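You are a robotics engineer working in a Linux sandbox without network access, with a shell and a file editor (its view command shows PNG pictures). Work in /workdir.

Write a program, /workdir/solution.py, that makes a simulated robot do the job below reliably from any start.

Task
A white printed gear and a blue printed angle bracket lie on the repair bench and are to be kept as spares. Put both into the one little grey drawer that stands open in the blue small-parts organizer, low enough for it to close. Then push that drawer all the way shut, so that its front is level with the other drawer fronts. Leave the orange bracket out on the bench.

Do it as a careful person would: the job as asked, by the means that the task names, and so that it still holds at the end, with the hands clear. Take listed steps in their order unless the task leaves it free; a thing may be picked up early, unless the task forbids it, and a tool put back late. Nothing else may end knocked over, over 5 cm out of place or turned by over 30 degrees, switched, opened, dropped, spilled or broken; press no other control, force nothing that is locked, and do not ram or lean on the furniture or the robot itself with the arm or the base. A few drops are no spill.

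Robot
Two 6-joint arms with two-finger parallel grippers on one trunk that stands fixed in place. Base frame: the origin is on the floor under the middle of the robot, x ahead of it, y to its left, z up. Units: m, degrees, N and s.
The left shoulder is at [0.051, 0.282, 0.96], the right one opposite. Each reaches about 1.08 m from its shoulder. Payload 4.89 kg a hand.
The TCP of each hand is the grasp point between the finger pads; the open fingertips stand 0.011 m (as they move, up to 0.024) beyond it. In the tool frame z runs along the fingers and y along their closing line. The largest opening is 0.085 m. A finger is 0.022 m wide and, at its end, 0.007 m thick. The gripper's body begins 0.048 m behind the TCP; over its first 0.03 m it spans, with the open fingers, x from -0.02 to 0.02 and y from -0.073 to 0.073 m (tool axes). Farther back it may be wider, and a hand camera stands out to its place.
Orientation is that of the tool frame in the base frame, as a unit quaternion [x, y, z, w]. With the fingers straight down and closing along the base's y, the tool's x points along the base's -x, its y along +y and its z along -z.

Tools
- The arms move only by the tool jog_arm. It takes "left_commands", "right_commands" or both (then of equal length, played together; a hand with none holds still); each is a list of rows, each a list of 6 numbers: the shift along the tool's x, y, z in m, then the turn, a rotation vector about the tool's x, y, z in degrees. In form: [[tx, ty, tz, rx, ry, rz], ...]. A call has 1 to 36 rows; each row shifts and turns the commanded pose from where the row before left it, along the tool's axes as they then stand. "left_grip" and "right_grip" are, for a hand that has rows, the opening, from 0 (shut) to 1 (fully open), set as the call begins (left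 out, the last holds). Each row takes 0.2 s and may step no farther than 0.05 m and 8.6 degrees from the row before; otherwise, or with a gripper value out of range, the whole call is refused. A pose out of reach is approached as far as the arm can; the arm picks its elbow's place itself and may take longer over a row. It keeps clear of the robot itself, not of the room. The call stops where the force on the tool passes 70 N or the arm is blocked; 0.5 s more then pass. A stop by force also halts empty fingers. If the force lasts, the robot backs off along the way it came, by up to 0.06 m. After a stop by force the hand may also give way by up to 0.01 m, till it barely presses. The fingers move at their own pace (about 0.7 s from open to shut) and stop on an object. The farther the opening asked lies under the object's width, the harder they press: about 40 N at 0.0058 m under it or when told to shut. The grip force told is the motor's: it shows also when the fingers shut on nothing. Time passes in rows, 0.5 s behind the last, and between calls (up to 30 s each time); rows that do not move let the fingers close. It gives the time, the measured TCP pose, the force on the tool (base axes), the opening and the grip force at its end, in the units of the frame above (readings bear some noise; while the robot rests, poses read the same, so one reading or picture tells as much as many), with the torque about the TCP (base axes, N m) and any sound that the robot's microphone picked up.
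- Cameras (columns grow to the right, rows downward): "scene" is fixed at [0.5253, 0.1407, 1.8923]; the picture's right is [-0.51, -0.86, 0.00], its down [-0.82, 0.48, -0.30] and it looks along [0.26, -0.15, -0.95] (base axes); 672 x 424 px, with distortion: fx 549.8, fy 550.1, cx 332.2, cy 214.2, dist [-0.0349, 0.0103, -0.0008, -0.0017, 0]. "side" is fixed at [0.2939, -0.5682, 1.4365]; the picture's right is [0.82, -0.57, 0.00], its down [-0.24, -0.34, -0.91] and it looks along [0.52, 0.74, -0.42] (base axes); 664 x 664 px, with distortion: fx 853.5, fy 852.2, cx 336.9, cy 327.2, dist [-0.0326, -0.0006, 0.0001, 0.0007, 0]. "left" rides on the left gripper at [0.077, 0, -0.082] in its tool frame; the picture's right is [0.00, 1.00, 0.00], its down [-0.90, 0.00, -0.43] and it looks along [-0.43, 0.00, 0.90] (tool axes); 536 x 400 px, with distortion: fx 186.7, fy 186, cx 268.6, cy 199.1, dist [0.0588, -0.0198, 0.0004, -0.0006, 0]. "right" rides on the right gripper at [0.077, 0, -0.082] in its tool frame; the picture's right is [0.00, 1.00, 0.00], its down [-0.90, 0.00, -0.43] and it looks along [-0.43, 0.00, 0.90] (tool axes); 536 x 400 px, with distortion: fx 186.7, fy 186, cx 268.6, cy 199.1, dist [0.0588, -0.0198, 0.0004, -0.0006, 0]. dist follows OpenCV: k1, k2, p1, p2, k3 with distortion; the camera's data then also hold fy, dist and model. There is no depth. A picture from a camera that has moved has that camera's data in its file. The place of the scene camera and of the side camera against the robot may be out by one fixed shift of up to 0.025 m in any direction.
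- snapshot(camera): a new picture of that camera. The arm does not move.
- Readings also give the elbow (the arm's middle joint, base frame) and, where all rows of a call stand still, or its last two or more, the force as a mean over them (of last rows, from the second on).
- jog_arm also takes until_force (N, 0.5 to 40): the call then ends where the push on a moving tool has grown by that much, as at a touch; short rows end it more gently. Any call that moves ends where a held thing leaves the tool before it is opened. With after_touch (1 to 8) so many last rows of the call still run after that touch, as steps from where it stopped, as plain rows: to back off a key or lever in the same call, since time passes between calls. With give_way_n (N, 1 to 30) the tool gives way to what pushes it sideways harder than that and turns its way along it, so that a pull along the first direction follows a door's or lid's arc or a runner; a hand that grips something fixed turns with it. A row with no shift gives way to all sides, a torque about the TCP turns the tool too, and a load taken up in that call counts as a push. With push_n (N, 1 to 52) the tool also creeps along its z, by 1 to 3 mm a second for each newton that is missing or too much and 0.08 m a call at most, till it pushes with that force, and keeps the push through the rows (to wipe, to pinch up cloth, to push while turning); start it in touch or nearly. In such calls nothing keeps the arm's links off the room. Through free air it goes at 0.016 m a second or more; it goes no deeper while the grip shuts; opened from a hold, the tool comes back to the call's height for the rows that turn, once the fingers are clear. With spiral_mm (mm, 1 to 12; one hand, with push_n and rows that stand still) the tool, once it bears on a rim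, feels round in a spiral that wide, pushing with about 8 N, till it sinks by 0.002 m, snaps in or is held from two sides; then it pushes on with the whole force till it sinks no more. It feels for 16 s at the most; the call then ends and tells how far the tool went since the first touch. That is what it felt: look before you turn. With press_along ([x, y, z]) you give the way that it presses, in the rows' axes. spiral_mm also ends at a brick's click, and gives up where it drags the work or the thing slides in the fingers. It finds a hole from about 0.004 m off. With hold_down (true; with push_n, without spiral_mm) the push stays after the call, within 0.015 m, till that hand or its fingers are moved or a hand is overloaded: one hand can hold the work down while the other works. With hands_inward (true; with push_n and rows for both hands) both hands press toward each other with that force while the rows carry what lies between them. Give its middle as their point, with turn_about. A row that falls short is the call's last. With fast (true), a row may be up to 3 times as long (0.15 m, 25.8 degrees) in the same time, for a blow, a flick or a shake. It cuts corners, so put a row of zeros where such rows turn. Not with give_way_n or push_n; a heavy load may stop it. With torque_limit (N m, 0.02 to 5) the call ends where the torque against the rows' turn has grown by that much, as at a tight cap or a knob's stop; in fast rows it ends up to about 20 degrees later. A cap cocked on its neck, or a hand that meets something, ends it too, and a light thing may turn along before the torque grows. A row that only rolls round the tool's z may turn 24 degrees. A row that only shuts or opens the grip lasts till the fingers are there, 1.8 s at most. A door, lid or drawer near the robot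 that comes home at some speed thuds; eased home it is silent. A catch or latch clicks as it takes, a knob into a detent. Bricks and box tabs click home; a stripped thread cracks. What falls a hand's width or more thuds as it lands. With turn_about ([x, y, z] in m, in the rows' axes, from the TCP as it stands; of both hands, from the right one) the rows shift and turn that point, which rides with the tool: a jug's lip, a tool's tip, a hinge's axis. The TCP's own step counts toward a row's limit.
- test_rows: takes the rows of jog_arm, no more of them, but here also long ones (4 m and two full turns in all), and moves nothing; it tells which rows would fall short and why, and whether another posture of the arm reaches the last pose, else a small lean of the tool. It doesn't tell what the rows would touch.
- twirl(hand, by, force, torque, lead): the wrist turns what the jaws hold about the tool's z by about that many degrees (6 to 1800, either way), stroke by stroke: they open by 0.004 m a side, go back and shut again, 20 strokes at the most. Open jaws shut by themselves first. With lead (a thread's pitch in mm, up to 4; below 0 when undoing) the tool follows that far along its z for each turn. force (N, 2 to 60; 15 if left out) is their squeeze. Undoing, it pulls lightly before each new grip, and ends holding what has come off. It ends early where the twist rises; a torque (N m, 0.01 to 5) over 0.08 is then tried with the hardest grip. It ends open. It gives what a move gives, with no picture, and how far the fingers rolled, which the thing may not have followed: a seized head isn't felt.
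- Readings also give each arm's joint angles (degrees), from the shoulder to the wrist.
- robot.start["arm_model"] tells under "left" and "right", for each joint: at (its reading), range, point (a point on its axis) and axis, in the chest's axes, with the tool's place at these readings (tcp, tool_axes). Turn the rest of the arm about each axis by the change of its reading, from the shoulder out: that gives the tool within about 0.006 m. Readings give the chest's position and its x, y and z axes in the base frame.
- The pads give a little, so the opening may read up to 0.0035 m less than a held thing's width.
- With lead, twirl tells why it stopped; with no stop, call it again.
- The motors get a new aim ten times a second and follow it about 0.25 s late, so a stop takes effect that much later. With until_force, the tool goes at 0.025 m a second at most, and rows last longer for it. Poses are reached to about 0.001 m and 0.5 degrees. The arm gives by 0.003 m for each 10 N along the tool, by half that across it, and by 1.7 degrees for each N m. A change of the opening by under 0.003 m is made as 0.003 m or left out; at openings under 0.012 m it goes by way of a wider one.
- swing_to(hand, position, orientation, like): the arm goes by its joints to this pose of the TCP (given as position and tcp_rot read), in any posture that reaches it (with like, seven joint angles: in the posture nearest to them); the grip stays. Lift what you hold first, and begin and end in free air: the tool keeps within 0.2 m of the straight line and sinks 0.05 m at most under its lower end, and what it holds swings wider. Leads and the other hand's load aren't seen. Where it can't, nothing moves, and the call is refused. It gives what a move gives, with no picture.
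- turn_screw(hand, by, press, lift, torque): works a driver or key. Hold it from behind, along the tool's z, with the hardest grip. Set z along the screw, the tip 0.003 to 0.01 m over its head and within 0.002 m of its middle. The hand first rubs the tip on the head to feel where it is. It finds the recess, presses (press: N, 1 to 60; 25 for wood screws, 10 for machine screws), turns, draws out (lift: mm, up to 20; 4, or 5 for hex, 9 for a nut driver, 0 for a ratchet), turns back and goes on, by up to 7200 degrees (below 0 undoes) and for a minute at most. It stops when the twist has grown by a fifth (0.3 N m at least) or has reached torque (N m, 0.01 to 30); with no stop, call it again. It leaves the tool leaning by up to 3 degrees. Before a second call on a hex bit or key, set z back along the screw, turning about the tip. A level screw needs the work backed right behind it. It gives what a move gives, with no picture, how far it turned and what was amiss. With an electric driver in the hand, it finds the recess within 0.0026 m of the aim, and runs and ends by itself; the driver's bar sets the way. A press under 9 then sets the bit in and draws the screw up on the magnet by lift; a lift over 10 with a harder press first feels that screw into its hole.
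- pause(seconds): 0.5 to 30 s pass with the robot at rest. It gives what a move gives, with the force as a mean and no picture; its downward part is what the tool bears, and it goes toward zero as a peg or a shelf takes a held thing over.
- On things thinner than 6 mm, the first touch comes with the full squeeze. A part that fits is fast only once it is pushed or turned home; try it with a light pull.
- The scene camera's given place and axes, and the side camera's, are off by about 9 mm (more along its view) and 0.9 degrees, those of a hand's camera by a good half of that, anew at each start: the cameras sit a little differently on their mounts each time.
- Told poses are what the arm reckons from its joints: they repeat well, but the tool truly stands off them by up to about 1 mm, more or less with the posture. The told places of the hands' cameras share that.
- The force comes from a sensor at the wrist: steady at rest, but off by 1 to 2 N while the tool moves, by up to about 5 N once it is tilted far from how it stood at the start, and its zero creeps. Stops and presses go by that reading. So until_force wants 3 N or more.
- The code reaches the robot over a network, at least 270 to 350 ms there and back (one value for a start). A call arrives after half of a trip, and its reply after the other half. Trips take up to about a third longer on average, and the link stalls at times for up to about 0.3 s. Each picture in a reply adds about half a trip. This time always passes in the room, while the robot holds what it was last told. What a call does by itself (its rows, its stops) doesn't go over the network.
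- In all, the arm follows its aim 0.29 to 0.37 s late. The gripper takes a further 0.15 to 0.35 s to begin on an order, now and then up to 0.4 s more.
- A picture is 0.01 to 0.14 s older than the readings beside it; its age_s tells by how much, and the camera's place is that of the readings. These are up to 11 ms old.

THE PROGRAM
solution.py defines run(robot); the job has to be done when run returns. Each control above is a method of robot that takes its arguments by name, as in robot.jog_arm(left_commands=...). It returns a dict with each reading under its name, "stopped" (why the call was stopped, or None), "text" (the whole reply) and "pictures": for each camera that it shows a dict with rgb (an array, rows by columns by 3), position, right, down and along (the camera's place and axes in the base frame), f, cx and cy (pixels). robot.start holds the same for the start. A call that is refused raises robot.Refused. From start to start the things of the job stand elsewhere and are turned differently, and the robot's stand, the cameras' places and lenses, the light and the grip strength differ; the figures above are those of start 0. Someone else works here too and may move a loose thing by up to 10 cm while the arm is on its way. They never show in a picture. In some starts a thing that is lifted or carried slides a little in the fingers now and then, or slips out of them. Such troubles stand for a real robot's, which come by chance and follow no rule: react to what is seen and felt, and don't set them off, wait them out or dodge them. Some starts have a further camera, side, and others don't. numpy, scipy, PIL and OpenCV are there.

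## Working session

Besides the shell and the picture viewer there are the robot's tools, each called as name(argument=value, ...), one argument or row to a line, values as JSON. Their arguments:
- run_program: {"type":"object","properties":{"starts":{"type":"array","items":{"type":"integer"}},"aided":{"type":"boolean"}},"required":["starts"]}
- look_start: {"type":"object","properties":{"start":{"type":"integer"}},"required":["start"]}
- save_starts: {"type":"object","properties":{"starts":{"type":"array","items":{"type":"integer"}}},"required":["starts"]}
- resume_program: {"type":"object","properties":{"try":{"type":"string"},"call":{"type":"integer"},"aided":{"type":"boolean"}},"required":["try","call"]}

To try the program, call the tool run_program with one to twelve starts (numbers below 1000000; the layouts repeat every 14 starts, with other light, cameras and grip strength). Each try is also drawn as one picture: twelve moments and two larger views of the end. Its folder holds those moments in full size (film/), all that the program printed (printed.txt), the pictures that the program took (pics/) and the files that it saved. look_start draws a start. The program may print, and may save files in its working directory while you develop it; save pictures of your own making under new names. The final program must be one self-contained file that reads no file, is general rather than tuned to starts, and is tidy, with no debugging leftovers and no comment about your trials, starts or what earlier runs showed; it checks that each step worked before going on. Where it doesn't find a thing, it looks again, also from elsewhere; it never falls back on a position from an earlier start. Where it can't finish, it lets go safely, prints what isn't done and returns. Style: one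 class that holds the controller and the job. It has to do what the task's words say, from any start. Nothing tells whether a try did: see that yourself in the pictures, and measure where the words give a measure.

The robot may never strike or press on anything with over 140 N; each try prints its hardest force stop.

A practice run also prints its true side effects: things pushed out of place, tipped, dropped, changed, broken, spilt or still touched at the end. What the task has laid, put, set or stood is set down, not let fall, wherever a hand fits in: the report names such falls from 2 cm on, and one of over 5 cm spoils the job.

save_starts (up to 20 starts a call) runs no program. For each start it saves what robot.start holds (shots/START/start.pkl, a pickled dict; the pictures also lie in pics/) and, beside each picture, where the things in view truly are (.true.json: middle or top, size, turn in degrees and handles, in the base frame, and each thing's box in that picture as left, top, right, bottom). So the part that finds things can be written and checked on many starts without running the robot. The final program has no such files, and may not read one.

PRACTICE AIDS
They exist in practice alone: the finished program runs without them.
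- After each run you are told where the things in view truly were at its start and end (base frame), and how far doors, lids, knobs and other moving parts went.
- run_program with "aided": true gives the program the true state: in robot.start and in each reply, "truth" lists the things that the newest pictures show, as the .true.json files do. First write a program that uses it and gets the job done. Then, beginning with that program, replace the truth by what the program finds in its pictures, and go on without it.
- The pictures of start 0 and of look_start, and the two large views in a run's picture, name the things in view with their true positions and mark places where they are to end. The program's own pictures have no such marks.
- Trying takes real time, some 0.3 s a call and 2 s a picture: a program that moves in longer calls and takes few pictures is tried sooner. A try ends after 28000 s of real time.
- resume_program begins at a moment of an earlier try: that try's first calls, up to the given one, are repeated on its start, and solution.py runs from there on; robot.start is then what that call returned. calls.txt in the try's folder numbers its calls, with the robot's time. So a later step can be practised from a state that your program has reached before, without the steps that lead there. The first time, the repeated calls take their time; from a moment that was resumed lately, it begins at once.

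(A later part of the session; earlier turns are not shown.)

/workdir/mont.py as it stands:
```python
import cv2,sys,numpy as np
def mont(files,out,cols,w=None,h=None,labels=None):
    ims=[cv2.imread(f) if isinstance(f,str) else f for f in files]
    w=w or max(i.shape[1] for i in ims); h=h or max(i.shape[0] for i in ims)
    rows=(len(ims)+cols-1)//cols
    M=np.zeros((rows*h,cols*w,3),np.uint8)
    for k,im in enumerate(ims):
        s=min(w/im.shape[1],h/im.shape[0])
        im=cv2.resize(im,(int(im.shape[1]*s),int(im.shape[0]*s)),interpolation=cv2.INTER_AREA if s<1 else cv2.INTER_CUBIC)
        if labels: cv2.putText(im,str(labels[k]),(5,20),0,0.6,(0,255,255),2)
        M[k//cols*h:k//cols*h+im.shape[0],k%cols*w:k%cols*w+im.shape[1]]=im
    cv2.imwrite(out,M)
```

View /workdir/v/sc0.png

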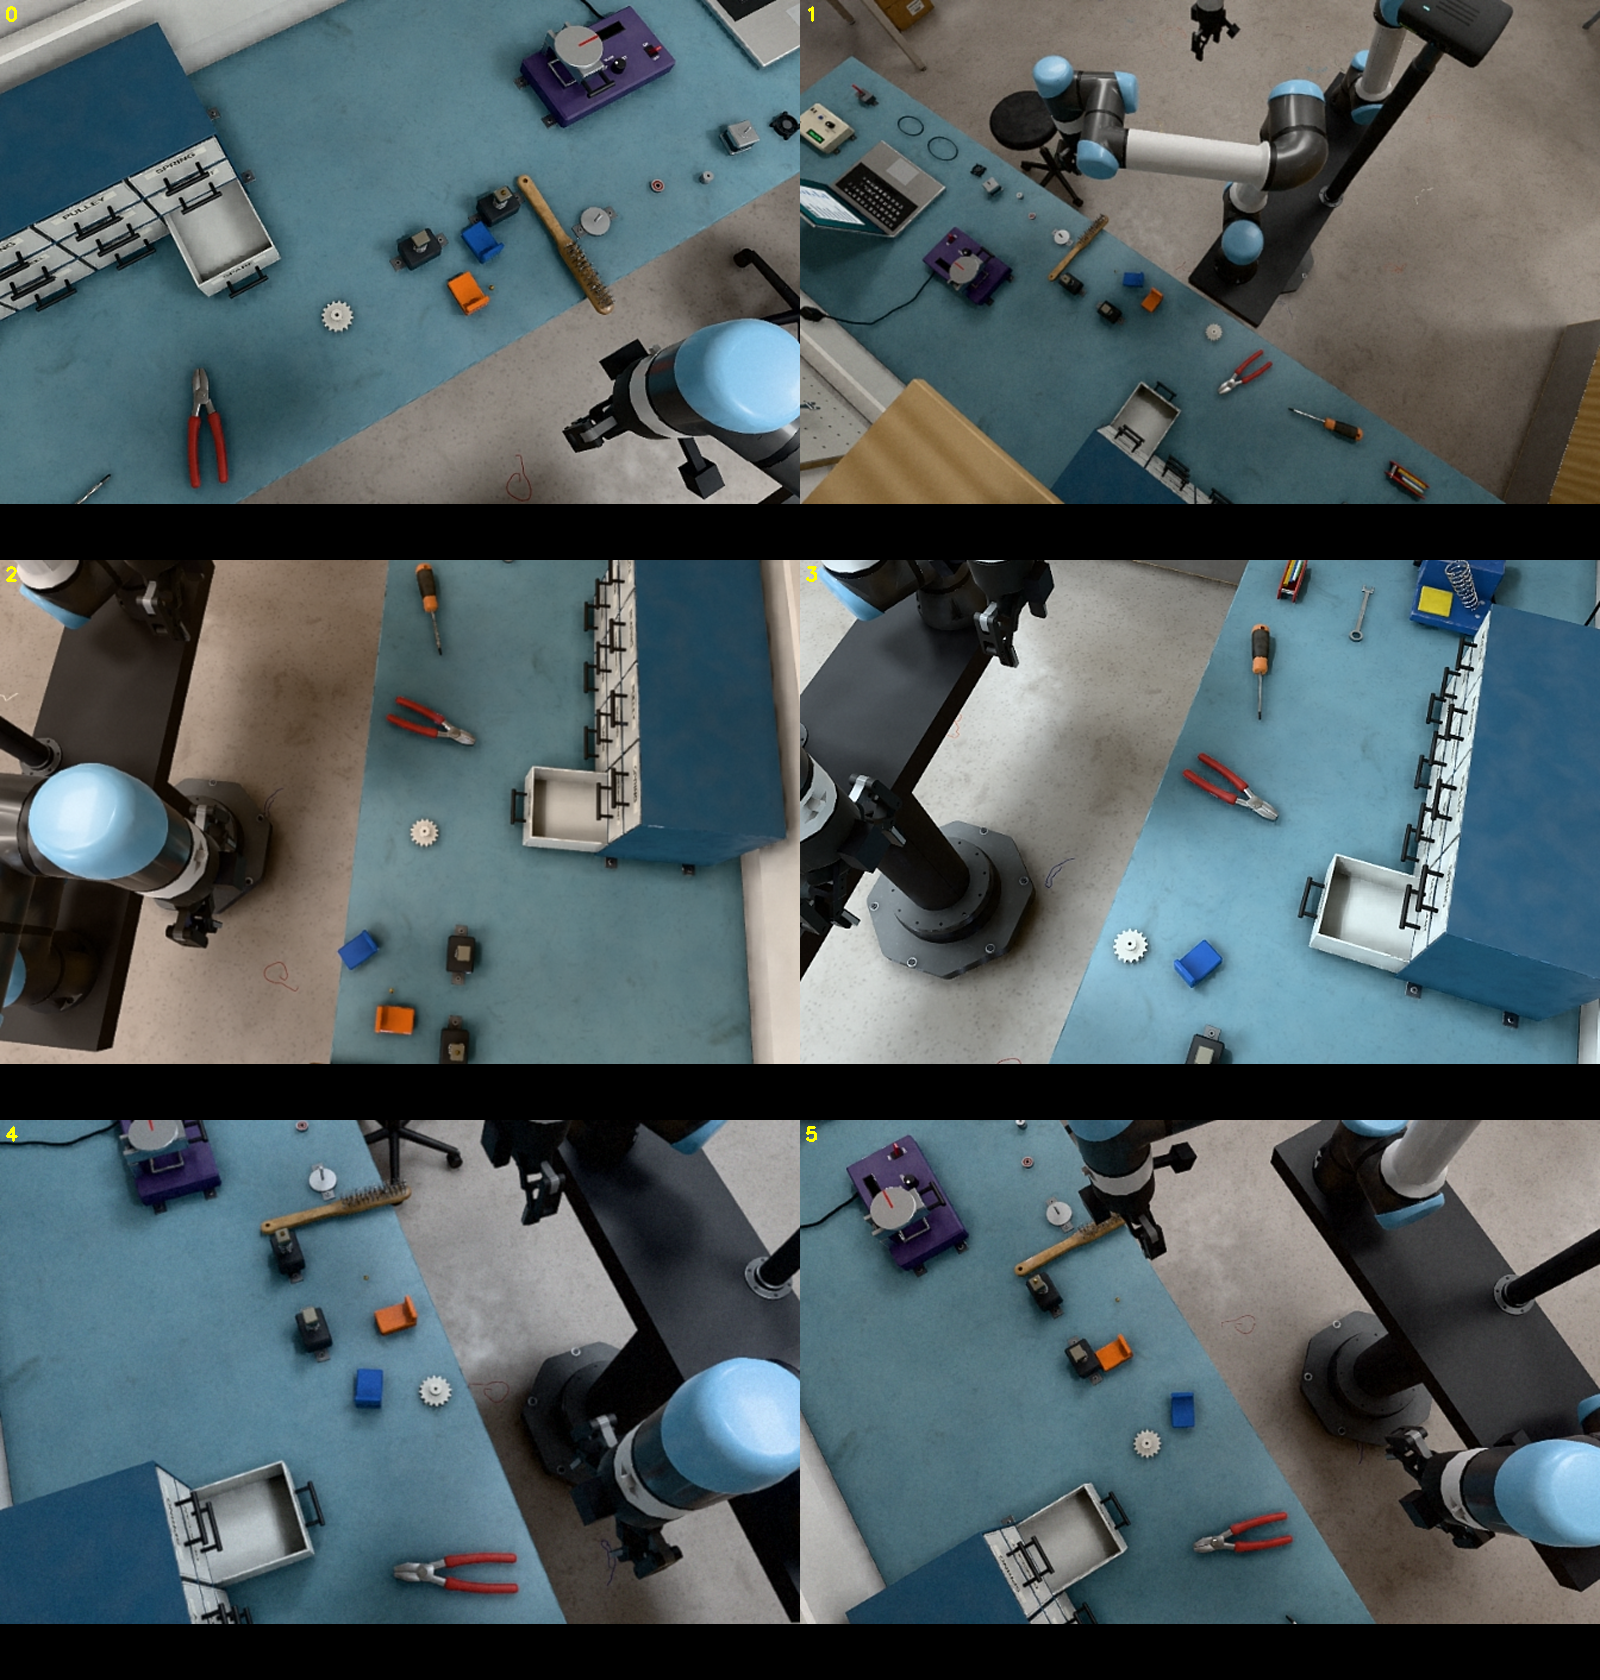

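View /workdir/v/sc1.png

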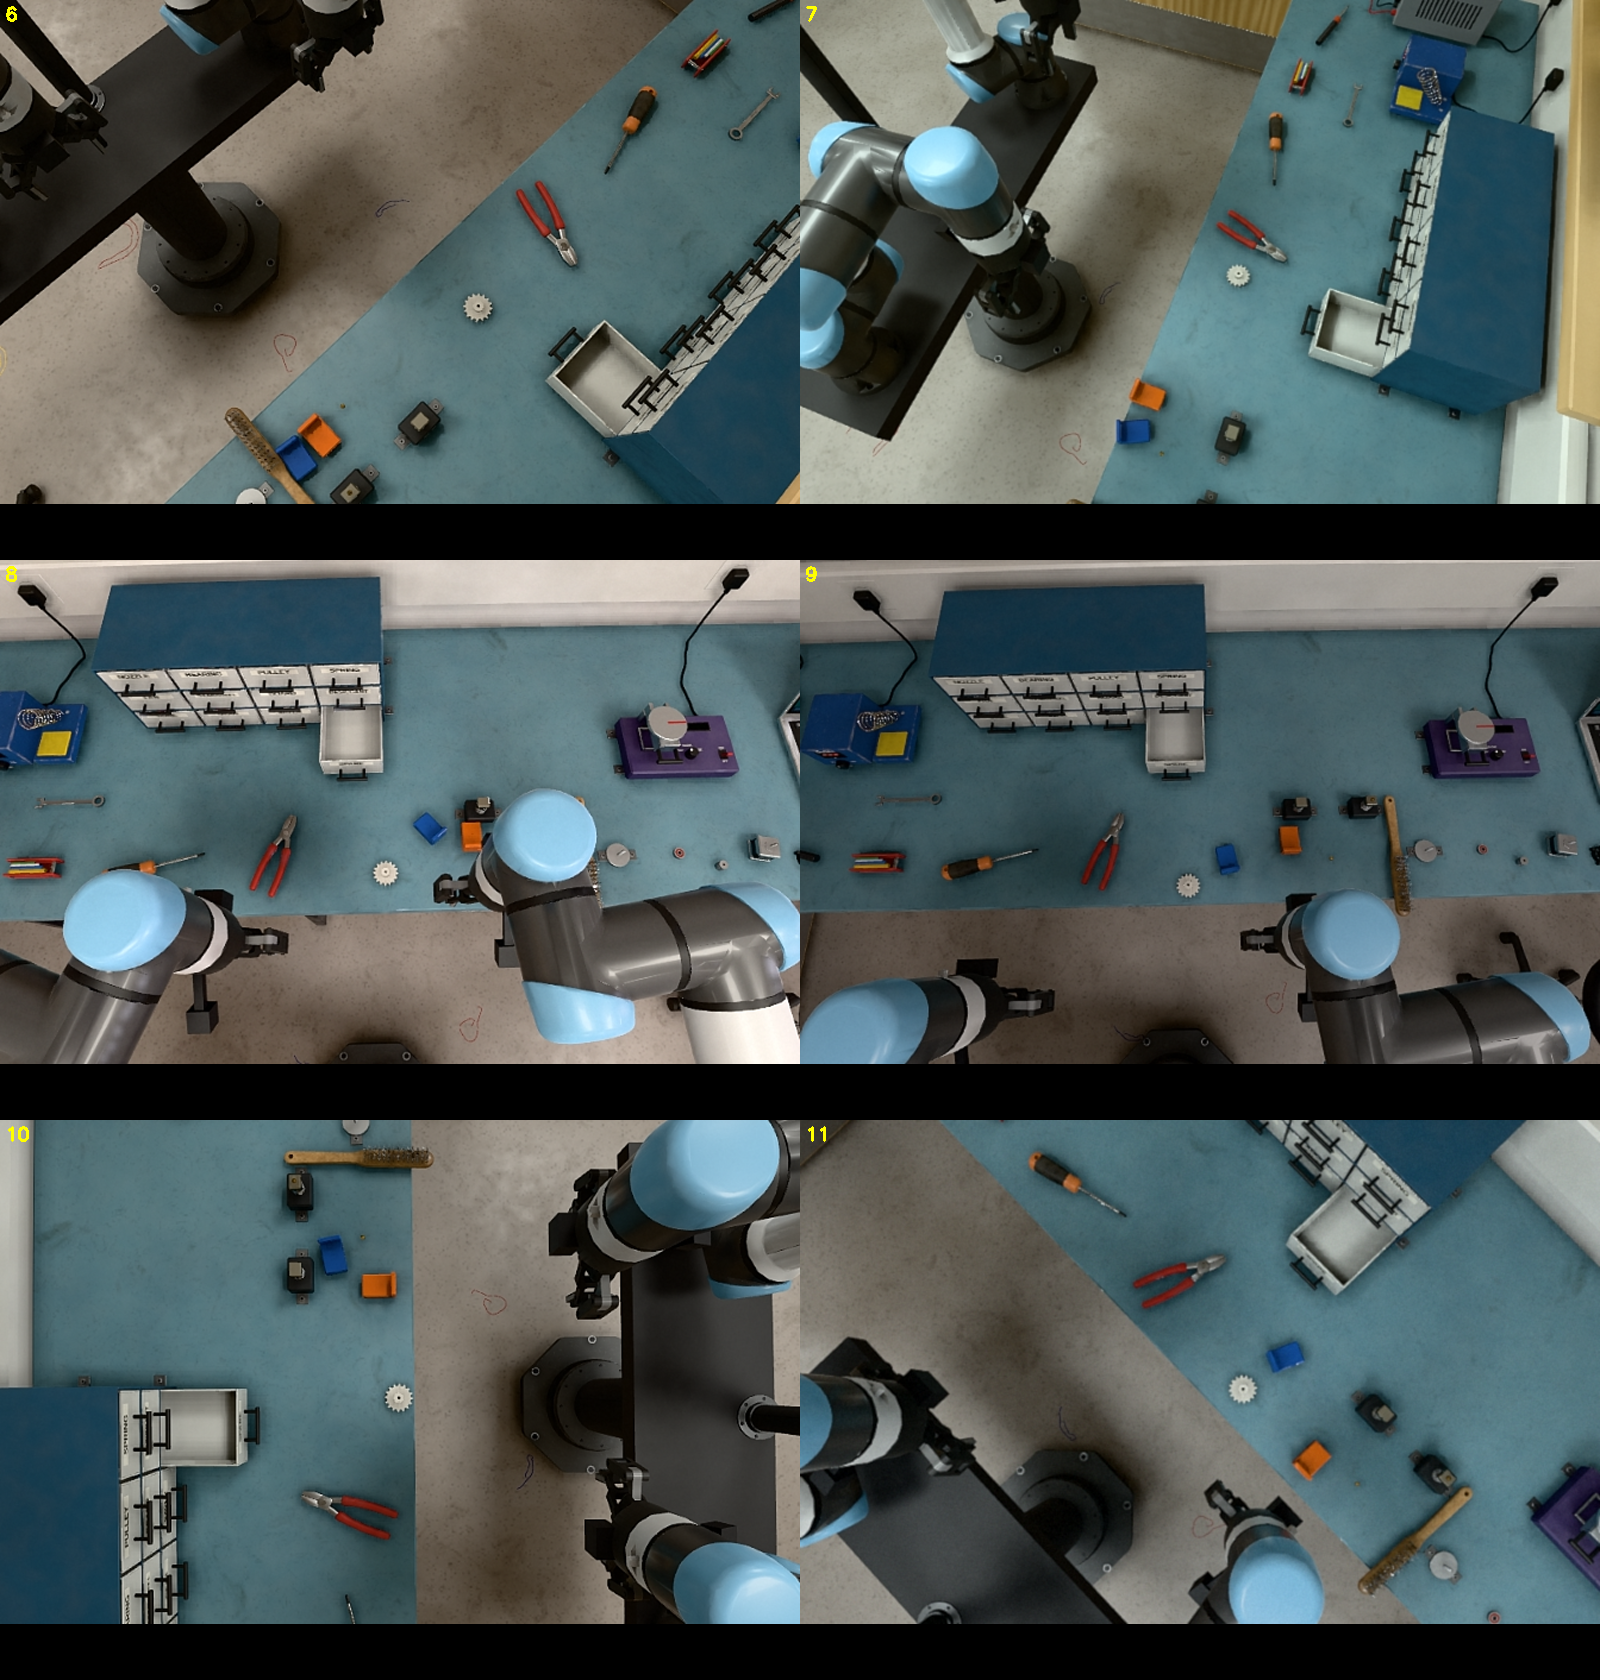

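View /workdir/v/sc2.png

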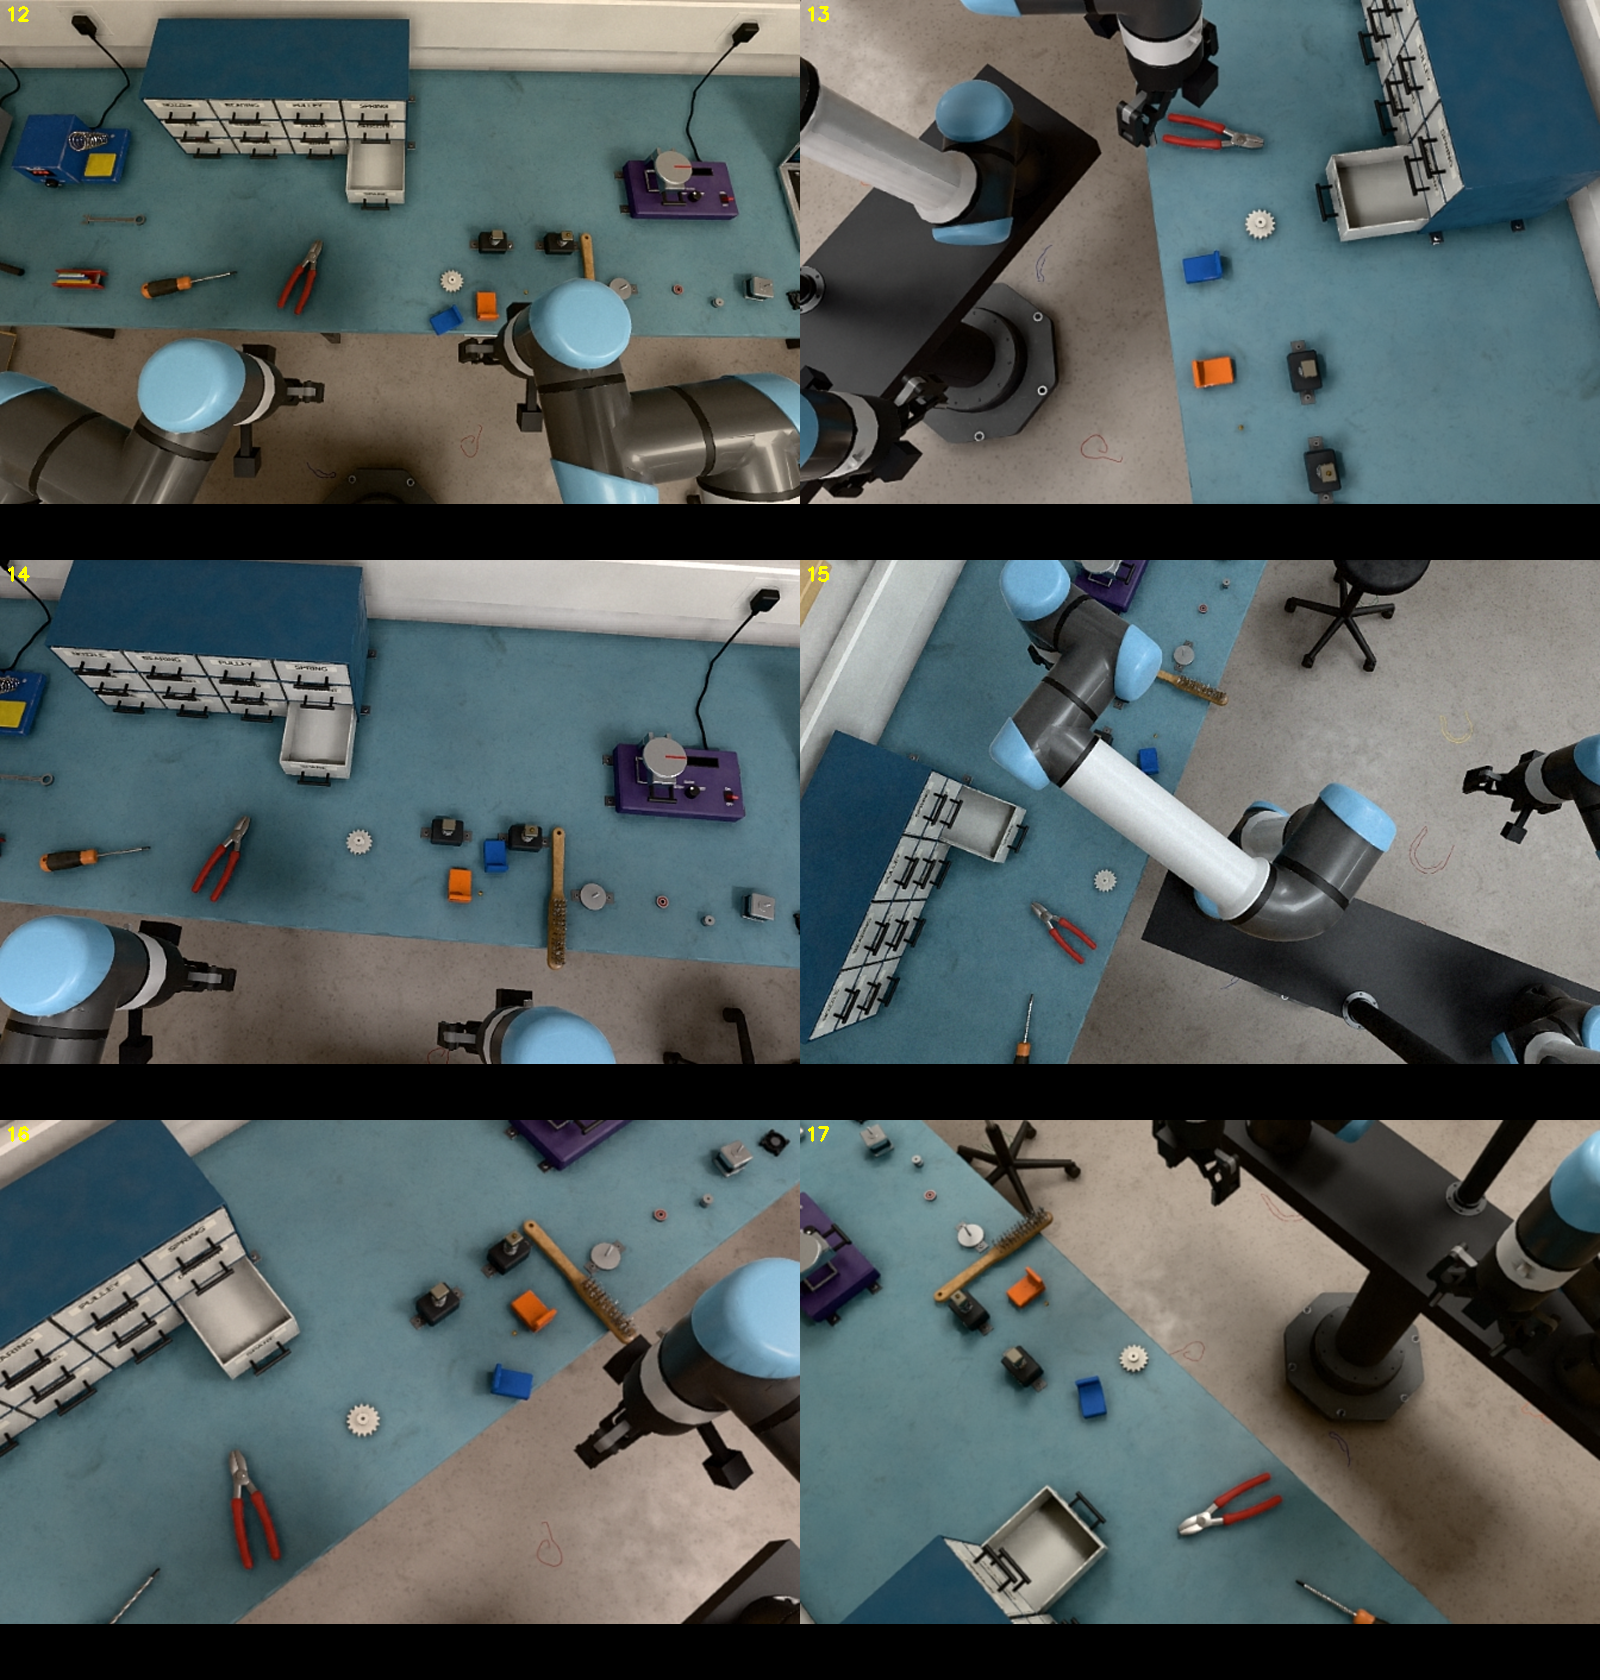

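```bash
cd /workdir; cat > crop.py <<'E'
import json,cv2,numpy as np
from mont import mont
def crop(i,cam,name,pad=30,idx=0,size=520):
    im=cv2.imread(f'shots/{i}/pics/000_{cam}.png')
    T=[t for t in json.load(open(f'shots/{i}/pics/000_{cam}.true.json'))['things'] if t['name']==name and 'box' in t]
    if len(T)<=idx: return np.zeros((size,size,3),np.uint8)
    l,t,r,b=T[idx]['box']; cx,cy=(l+r)//2,(t+b)//2; h=max(r-l,b-t)//2+pad
    im=cv2.copyMakeBorder(im,300,300,300,300,0)
    return cv2.resize(im[cy-h+300:cy+h+300,cx-h+300:cx+h+300],(size,size),interpolation=cv2.INTER_CUBIC)
if __name__=='__main__':
    mont([crop(i,'side','spare drawer',50) for i in (0,2,3,8,13,7)],'v/dr.png',3)
    mont([crop(i,'side','printed bracket',25,size=390) for i in (0,2,3,8,13,7,9,12)]+[crop(i,'side','printed gear',15,size=390) for i in (0,3,13,12)],'v/br.png',4)
E
python3 crop.py
```

```text
(no output)
```

View /workdir/v/dr.png

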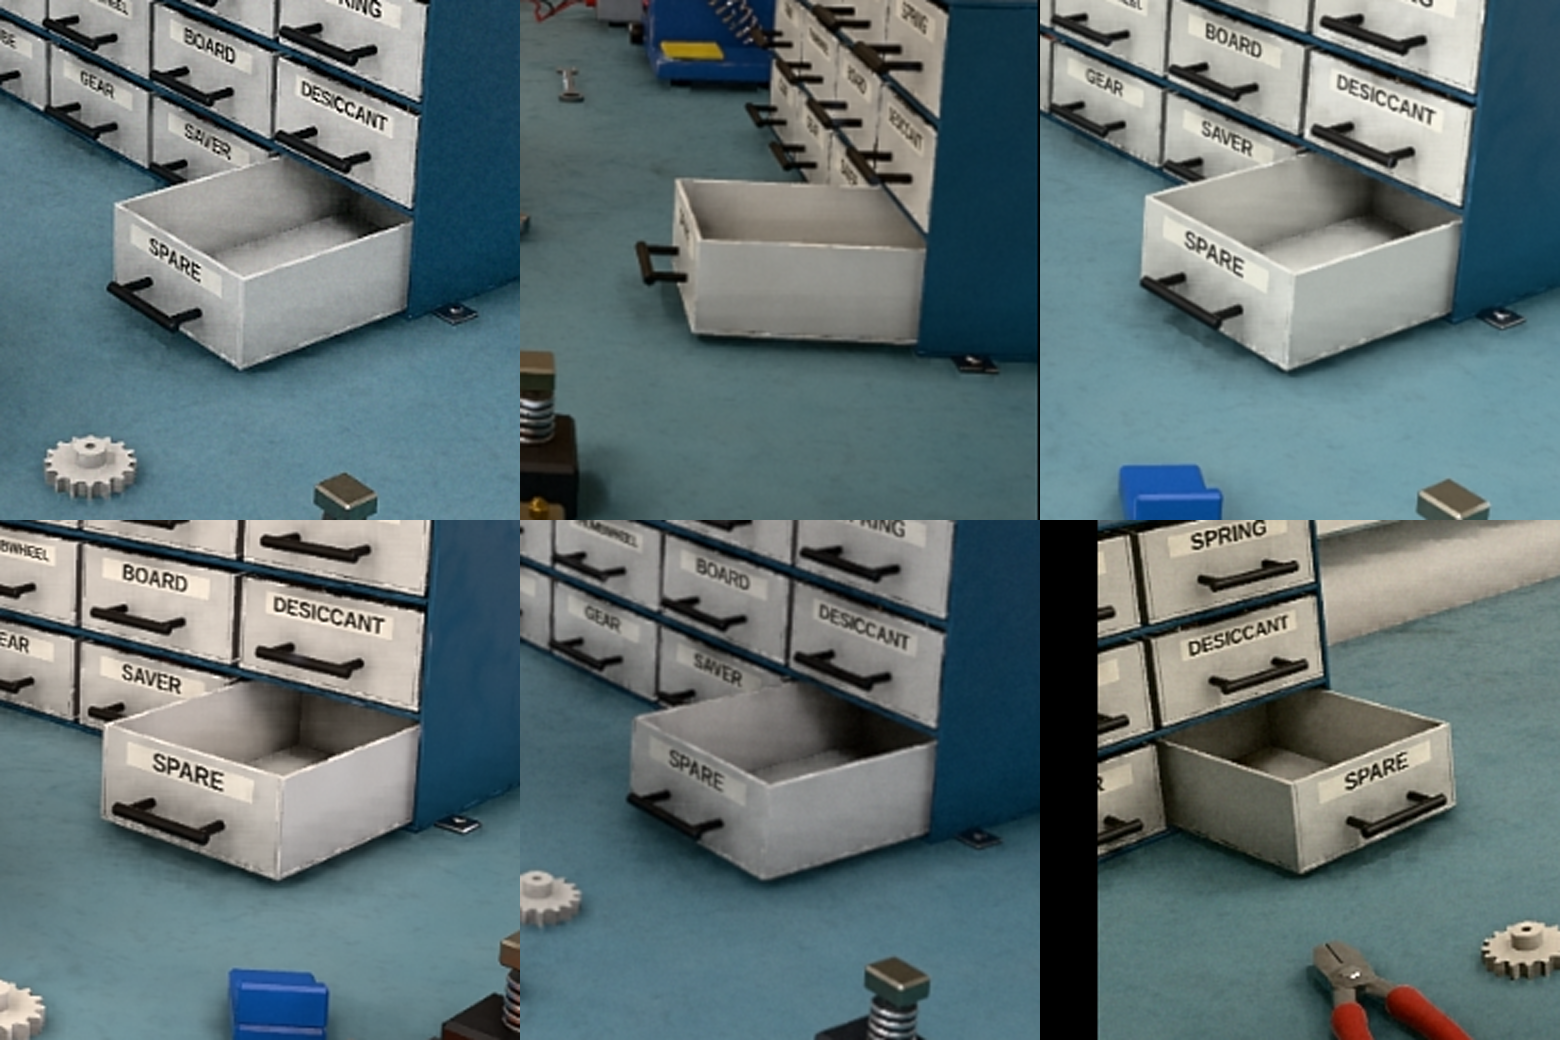

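View /workdir/v/br.png

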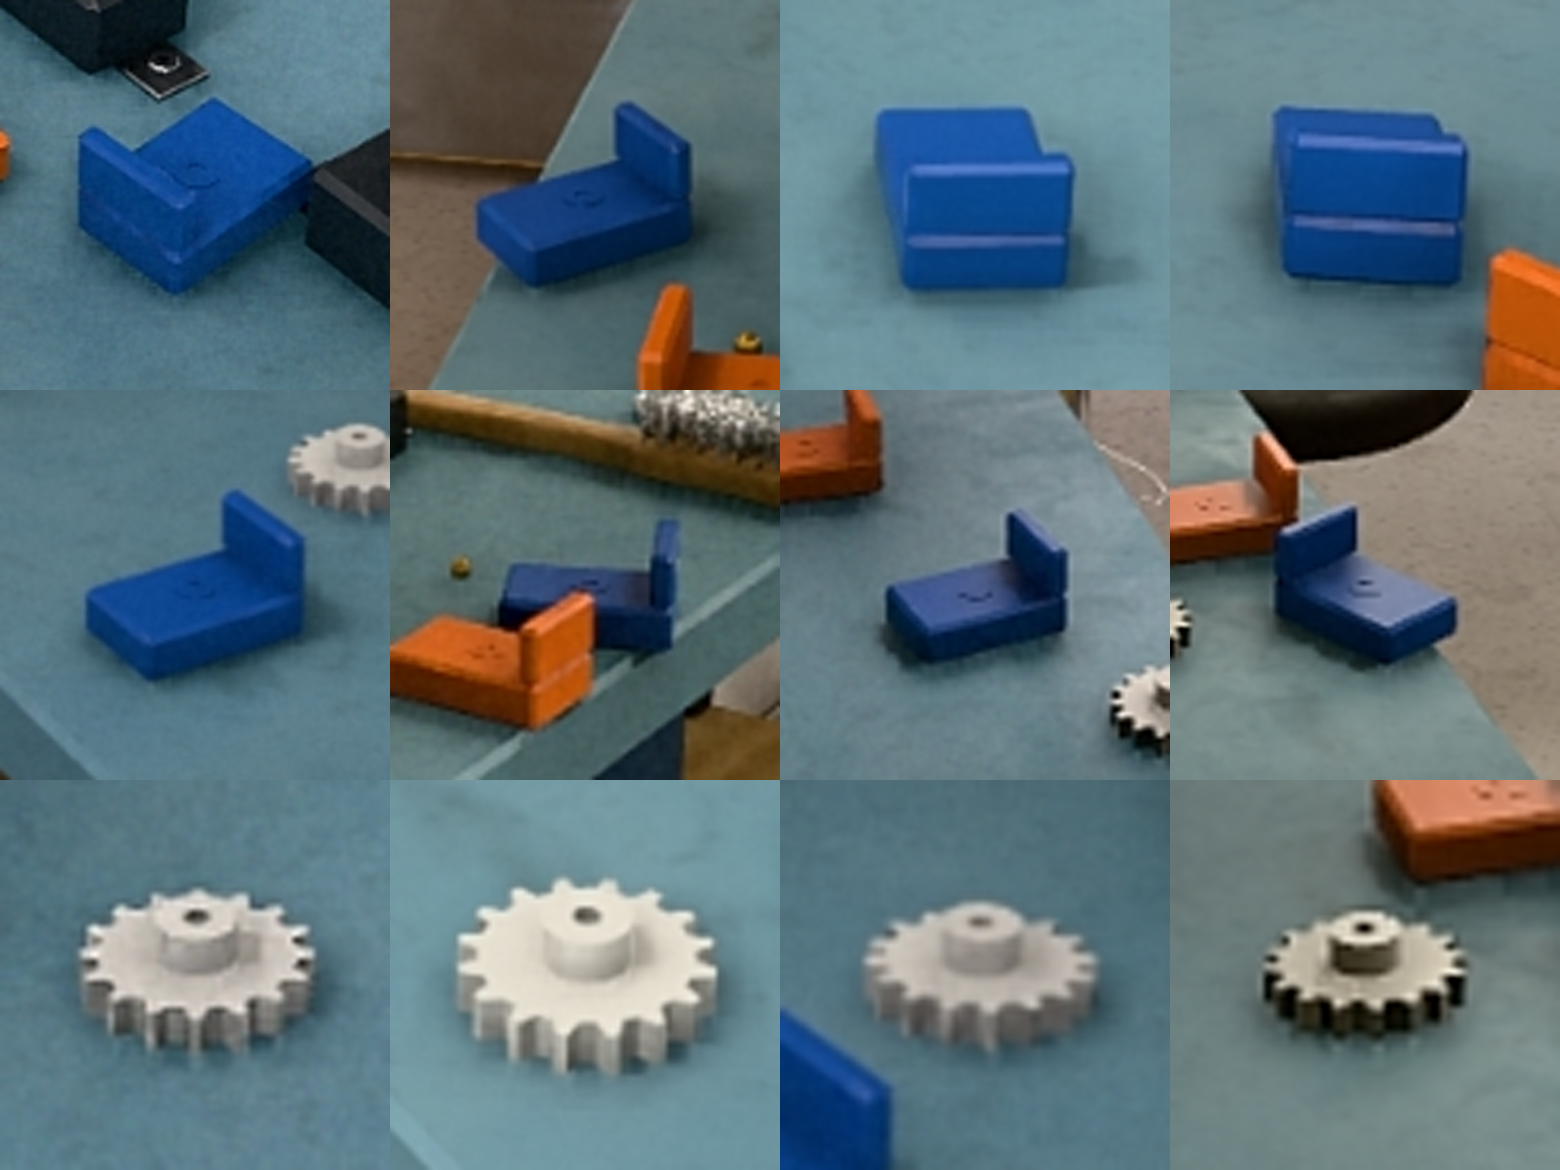

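```bash
cd /workdir; cat > t1.py <<'E'
import pickle,numpy as np,cv2
from scipy.spatial.transform import Rotation as Rot
from mont import mont
np.set_printoptions(precision=4,suppress=True)
for i in range(8):
    s=pickle.load(open(f'shots/{i}/start.pkl','rb'))
    for h in ('left','right'):
        R=Rot.from_quat(s[h+'_tcp_rot']).as_matrix(); p=s['pictures'][h]
        print(i,h,R.T@(p['position']-s[h+'_position']),R.T@p['along'],R.T@p['right'],p['f'],p['fy'],p['cx'],p['cy'],p['dist'],s[h+'_joint angles'])
mont([f'shots/{i}/pics/000_left.png' for i in (1,2,3,4,5,13)],'v/h.png',3)
mont([f'shots/{i}/pics/000_side.png' for i in (1,2,4,9,10,15)],'v/s.png',3,560,560)
E
python3 t1.py
```

```text
0 left [ 0.0777 -0.0004 -0.0811] [-0.4307  0.0001  0.9025] [0.0017 1.     0.0007] 186.7 186.0 268.6 199.1 [ 0.0588 -0.0198  0.0004 -0.0006  0.    ] [3.6, -4.7, 0.0, 81.7, 77.0, 90.0, 3.6]
0 right [ 0.0777 -0.0004 -0.0811] [-0.4299  0.      0.9029] [0.0015 1.     0.0008] 186.7 186.0 268.6 199.1 [ 0.0588 -0.0198  0.0004 -0.0006  0.    ] [22.7, 0.4, 0.0, 82.0, 82.3, 90.0, 22.6]
1 left [ 0.0765 -0.0004 -0.0813] [-0.4304  0.0003  0.9026] [0.0007 1.     0.0002] 186.7 186.0 268.6 199.1 [ 0.0588 -0.0198  0.0004 -0.0006  0.    ] [-32.0, -8.9, 0.0, 91.4, 82.4, 90.0, -32.1]
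1 right [ 0.0762 -0.0002 -0.0813] [-0.4304  0.      0.9026] [0.0003 1.     0.0002] 186.7 186.0 268.6 199.1 [ 0.0588 -0.0198  0.0004 -0.0006  0.    ] [32.6, 11.7, 0.0, 75.2, 86.9, 90.0, 32.6]
2 left [ 0.0776  0.0003 -0.081 ] [-0.4304 -0.0008  0.9026] [0.0003 1.     0.0011] 186.7 186.0 268.6 199.1 [ 0.0588 -0.0198  0.0004 -0.0006  0.    ] [30.8, -2.2, 0.0, 72.8, 70.5, 90.0, 30.7]
2 right [ 0.0775 -0.0002 -0.081 ] [-0.4295 -0.0005  0.9031] [0.0003 1.     0.0008] 186.7 186.0 268.6 199.1 [ 0.0588 -0.0198  0.0004 -0.0006  0.    ] [0.2, -6.7, 0.0, 79.0, 72.3, 90.0, 0.3]
3 left [ 0.0776 -0.0007 -0.081 ] [-0.4314  0.0016  0.9021] [ 0.0008  1.     -0.0013] 186.7 186.0 268.6 199.1 [ 0.0588 -0.0198  0.0004 -0.0006  0.    ] [24.4, 2.2, 0.0, 82.3, 84.5, 90.0, 24.4]
3 right [ 0.0771 -0.0008 -0.0808] [-0.4311  0.002   0.9023] [ 0.0009  1.     -0.0018] 186.7 186.0 268.6 199.1 [ 0.0588 -0.0198  0.0004 -0.0006  0.    ] [-0.7, -8.8, 0.0, 86.0, 77.2, 90.0, -0.7]
4 left [ 0.0764  0.0001 -0.0813] [-0.4299 -0.0004  0.9029] [-0.0022  1.     -0.0006] 186.7 186.0 268.6 199.1 [ 0.0588 -0.0198  0.0004 -0.0006  0.    ] [-1.8, -0.7, 0.0, 81.3, 80.5, 90.0, -1.8]
4 right [ 0.0761  0.     -0.0812] [-0.4301  0.0006  0.9027] [-0.0011  1.     -0.0011] 186.7 186.0 268.6 199.1 [ 0.0588 -0.0198  0.0004 -0.0006  0.    ] [23.9, 1.8, 0.0, 81.8, 83.6, 90.0, 24.0]
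5 left [ 0.0767  0.0008 -0.0811] [-0.4287  0.0007  0.9034] [ 0.0003  1.     -0.0007] 186.7 186.0 268.6 199.1 [ 0.0588 -0.0198  0.0004 -0.0006  0.    ] [21.8, 0.0, 0.0, 78.7, 78.6, 90.0, 21.7]
5 right [ 0.077   0.001  -0.0807] [-0.4292  0.0001  0.9032] [-0.0003  1.     -0.0003] 186.7 186.0 268.6 199.1 [ 0.0588 -0.0198  0.0004 -0.0006  0.    ] [-10.1, 1.4, 0.0, 83.4, 84.8, 90.1, -10.1]
6 left [ 0.0763  0.0003 -0.0812] [-0.4311 -0.001   0.9023] [0.0006 1.     0.0014] 186.7 186.0 268.6 199.1 [ 0.0588 -0.0198  0.0004 -0.0006  0.    ] [0.4, -7.9, 0.0, 85.4, 77.6, 90.0, 0.4]
6 right [ 0.0762 -0.0002 -0.0809] [-0.4307 -0.      0.9026] [0.0023 1.     0.0011] 186.7 186.0 268.6 199.1 [ 0.0588 -0.0198  0.0004 -0.0006  0.    ] [29.5, -3.8, 0.0, 74.4, 70.7, 90.0, 29.5]
7 left [ 0.0773  0.0009 -0.0809] [-0.4312 -0.0015  0.9023] [-0.0022  1.      0.0006] 186.7 186.0 268.6 199.1 [ 0.0588 -0.0198  0.0004 -0.0006  0.    ] [24.1, -10.2, 0.0, 79.1, 69.0, 90.0, 24.1]
7 right [ 0.0775  0.0008 -0.081 ] [-0.4302 -0.0018  0.9027] [-0.0023  1.      0.001 ] 186.7 186.0 268.6 199.1 [ 0.0588 -0.0198  0.0004 -0.0006  0.    ] [3.4, -4.5, 0.0, 79.7, 75.2, 90.0, 3.5]
```

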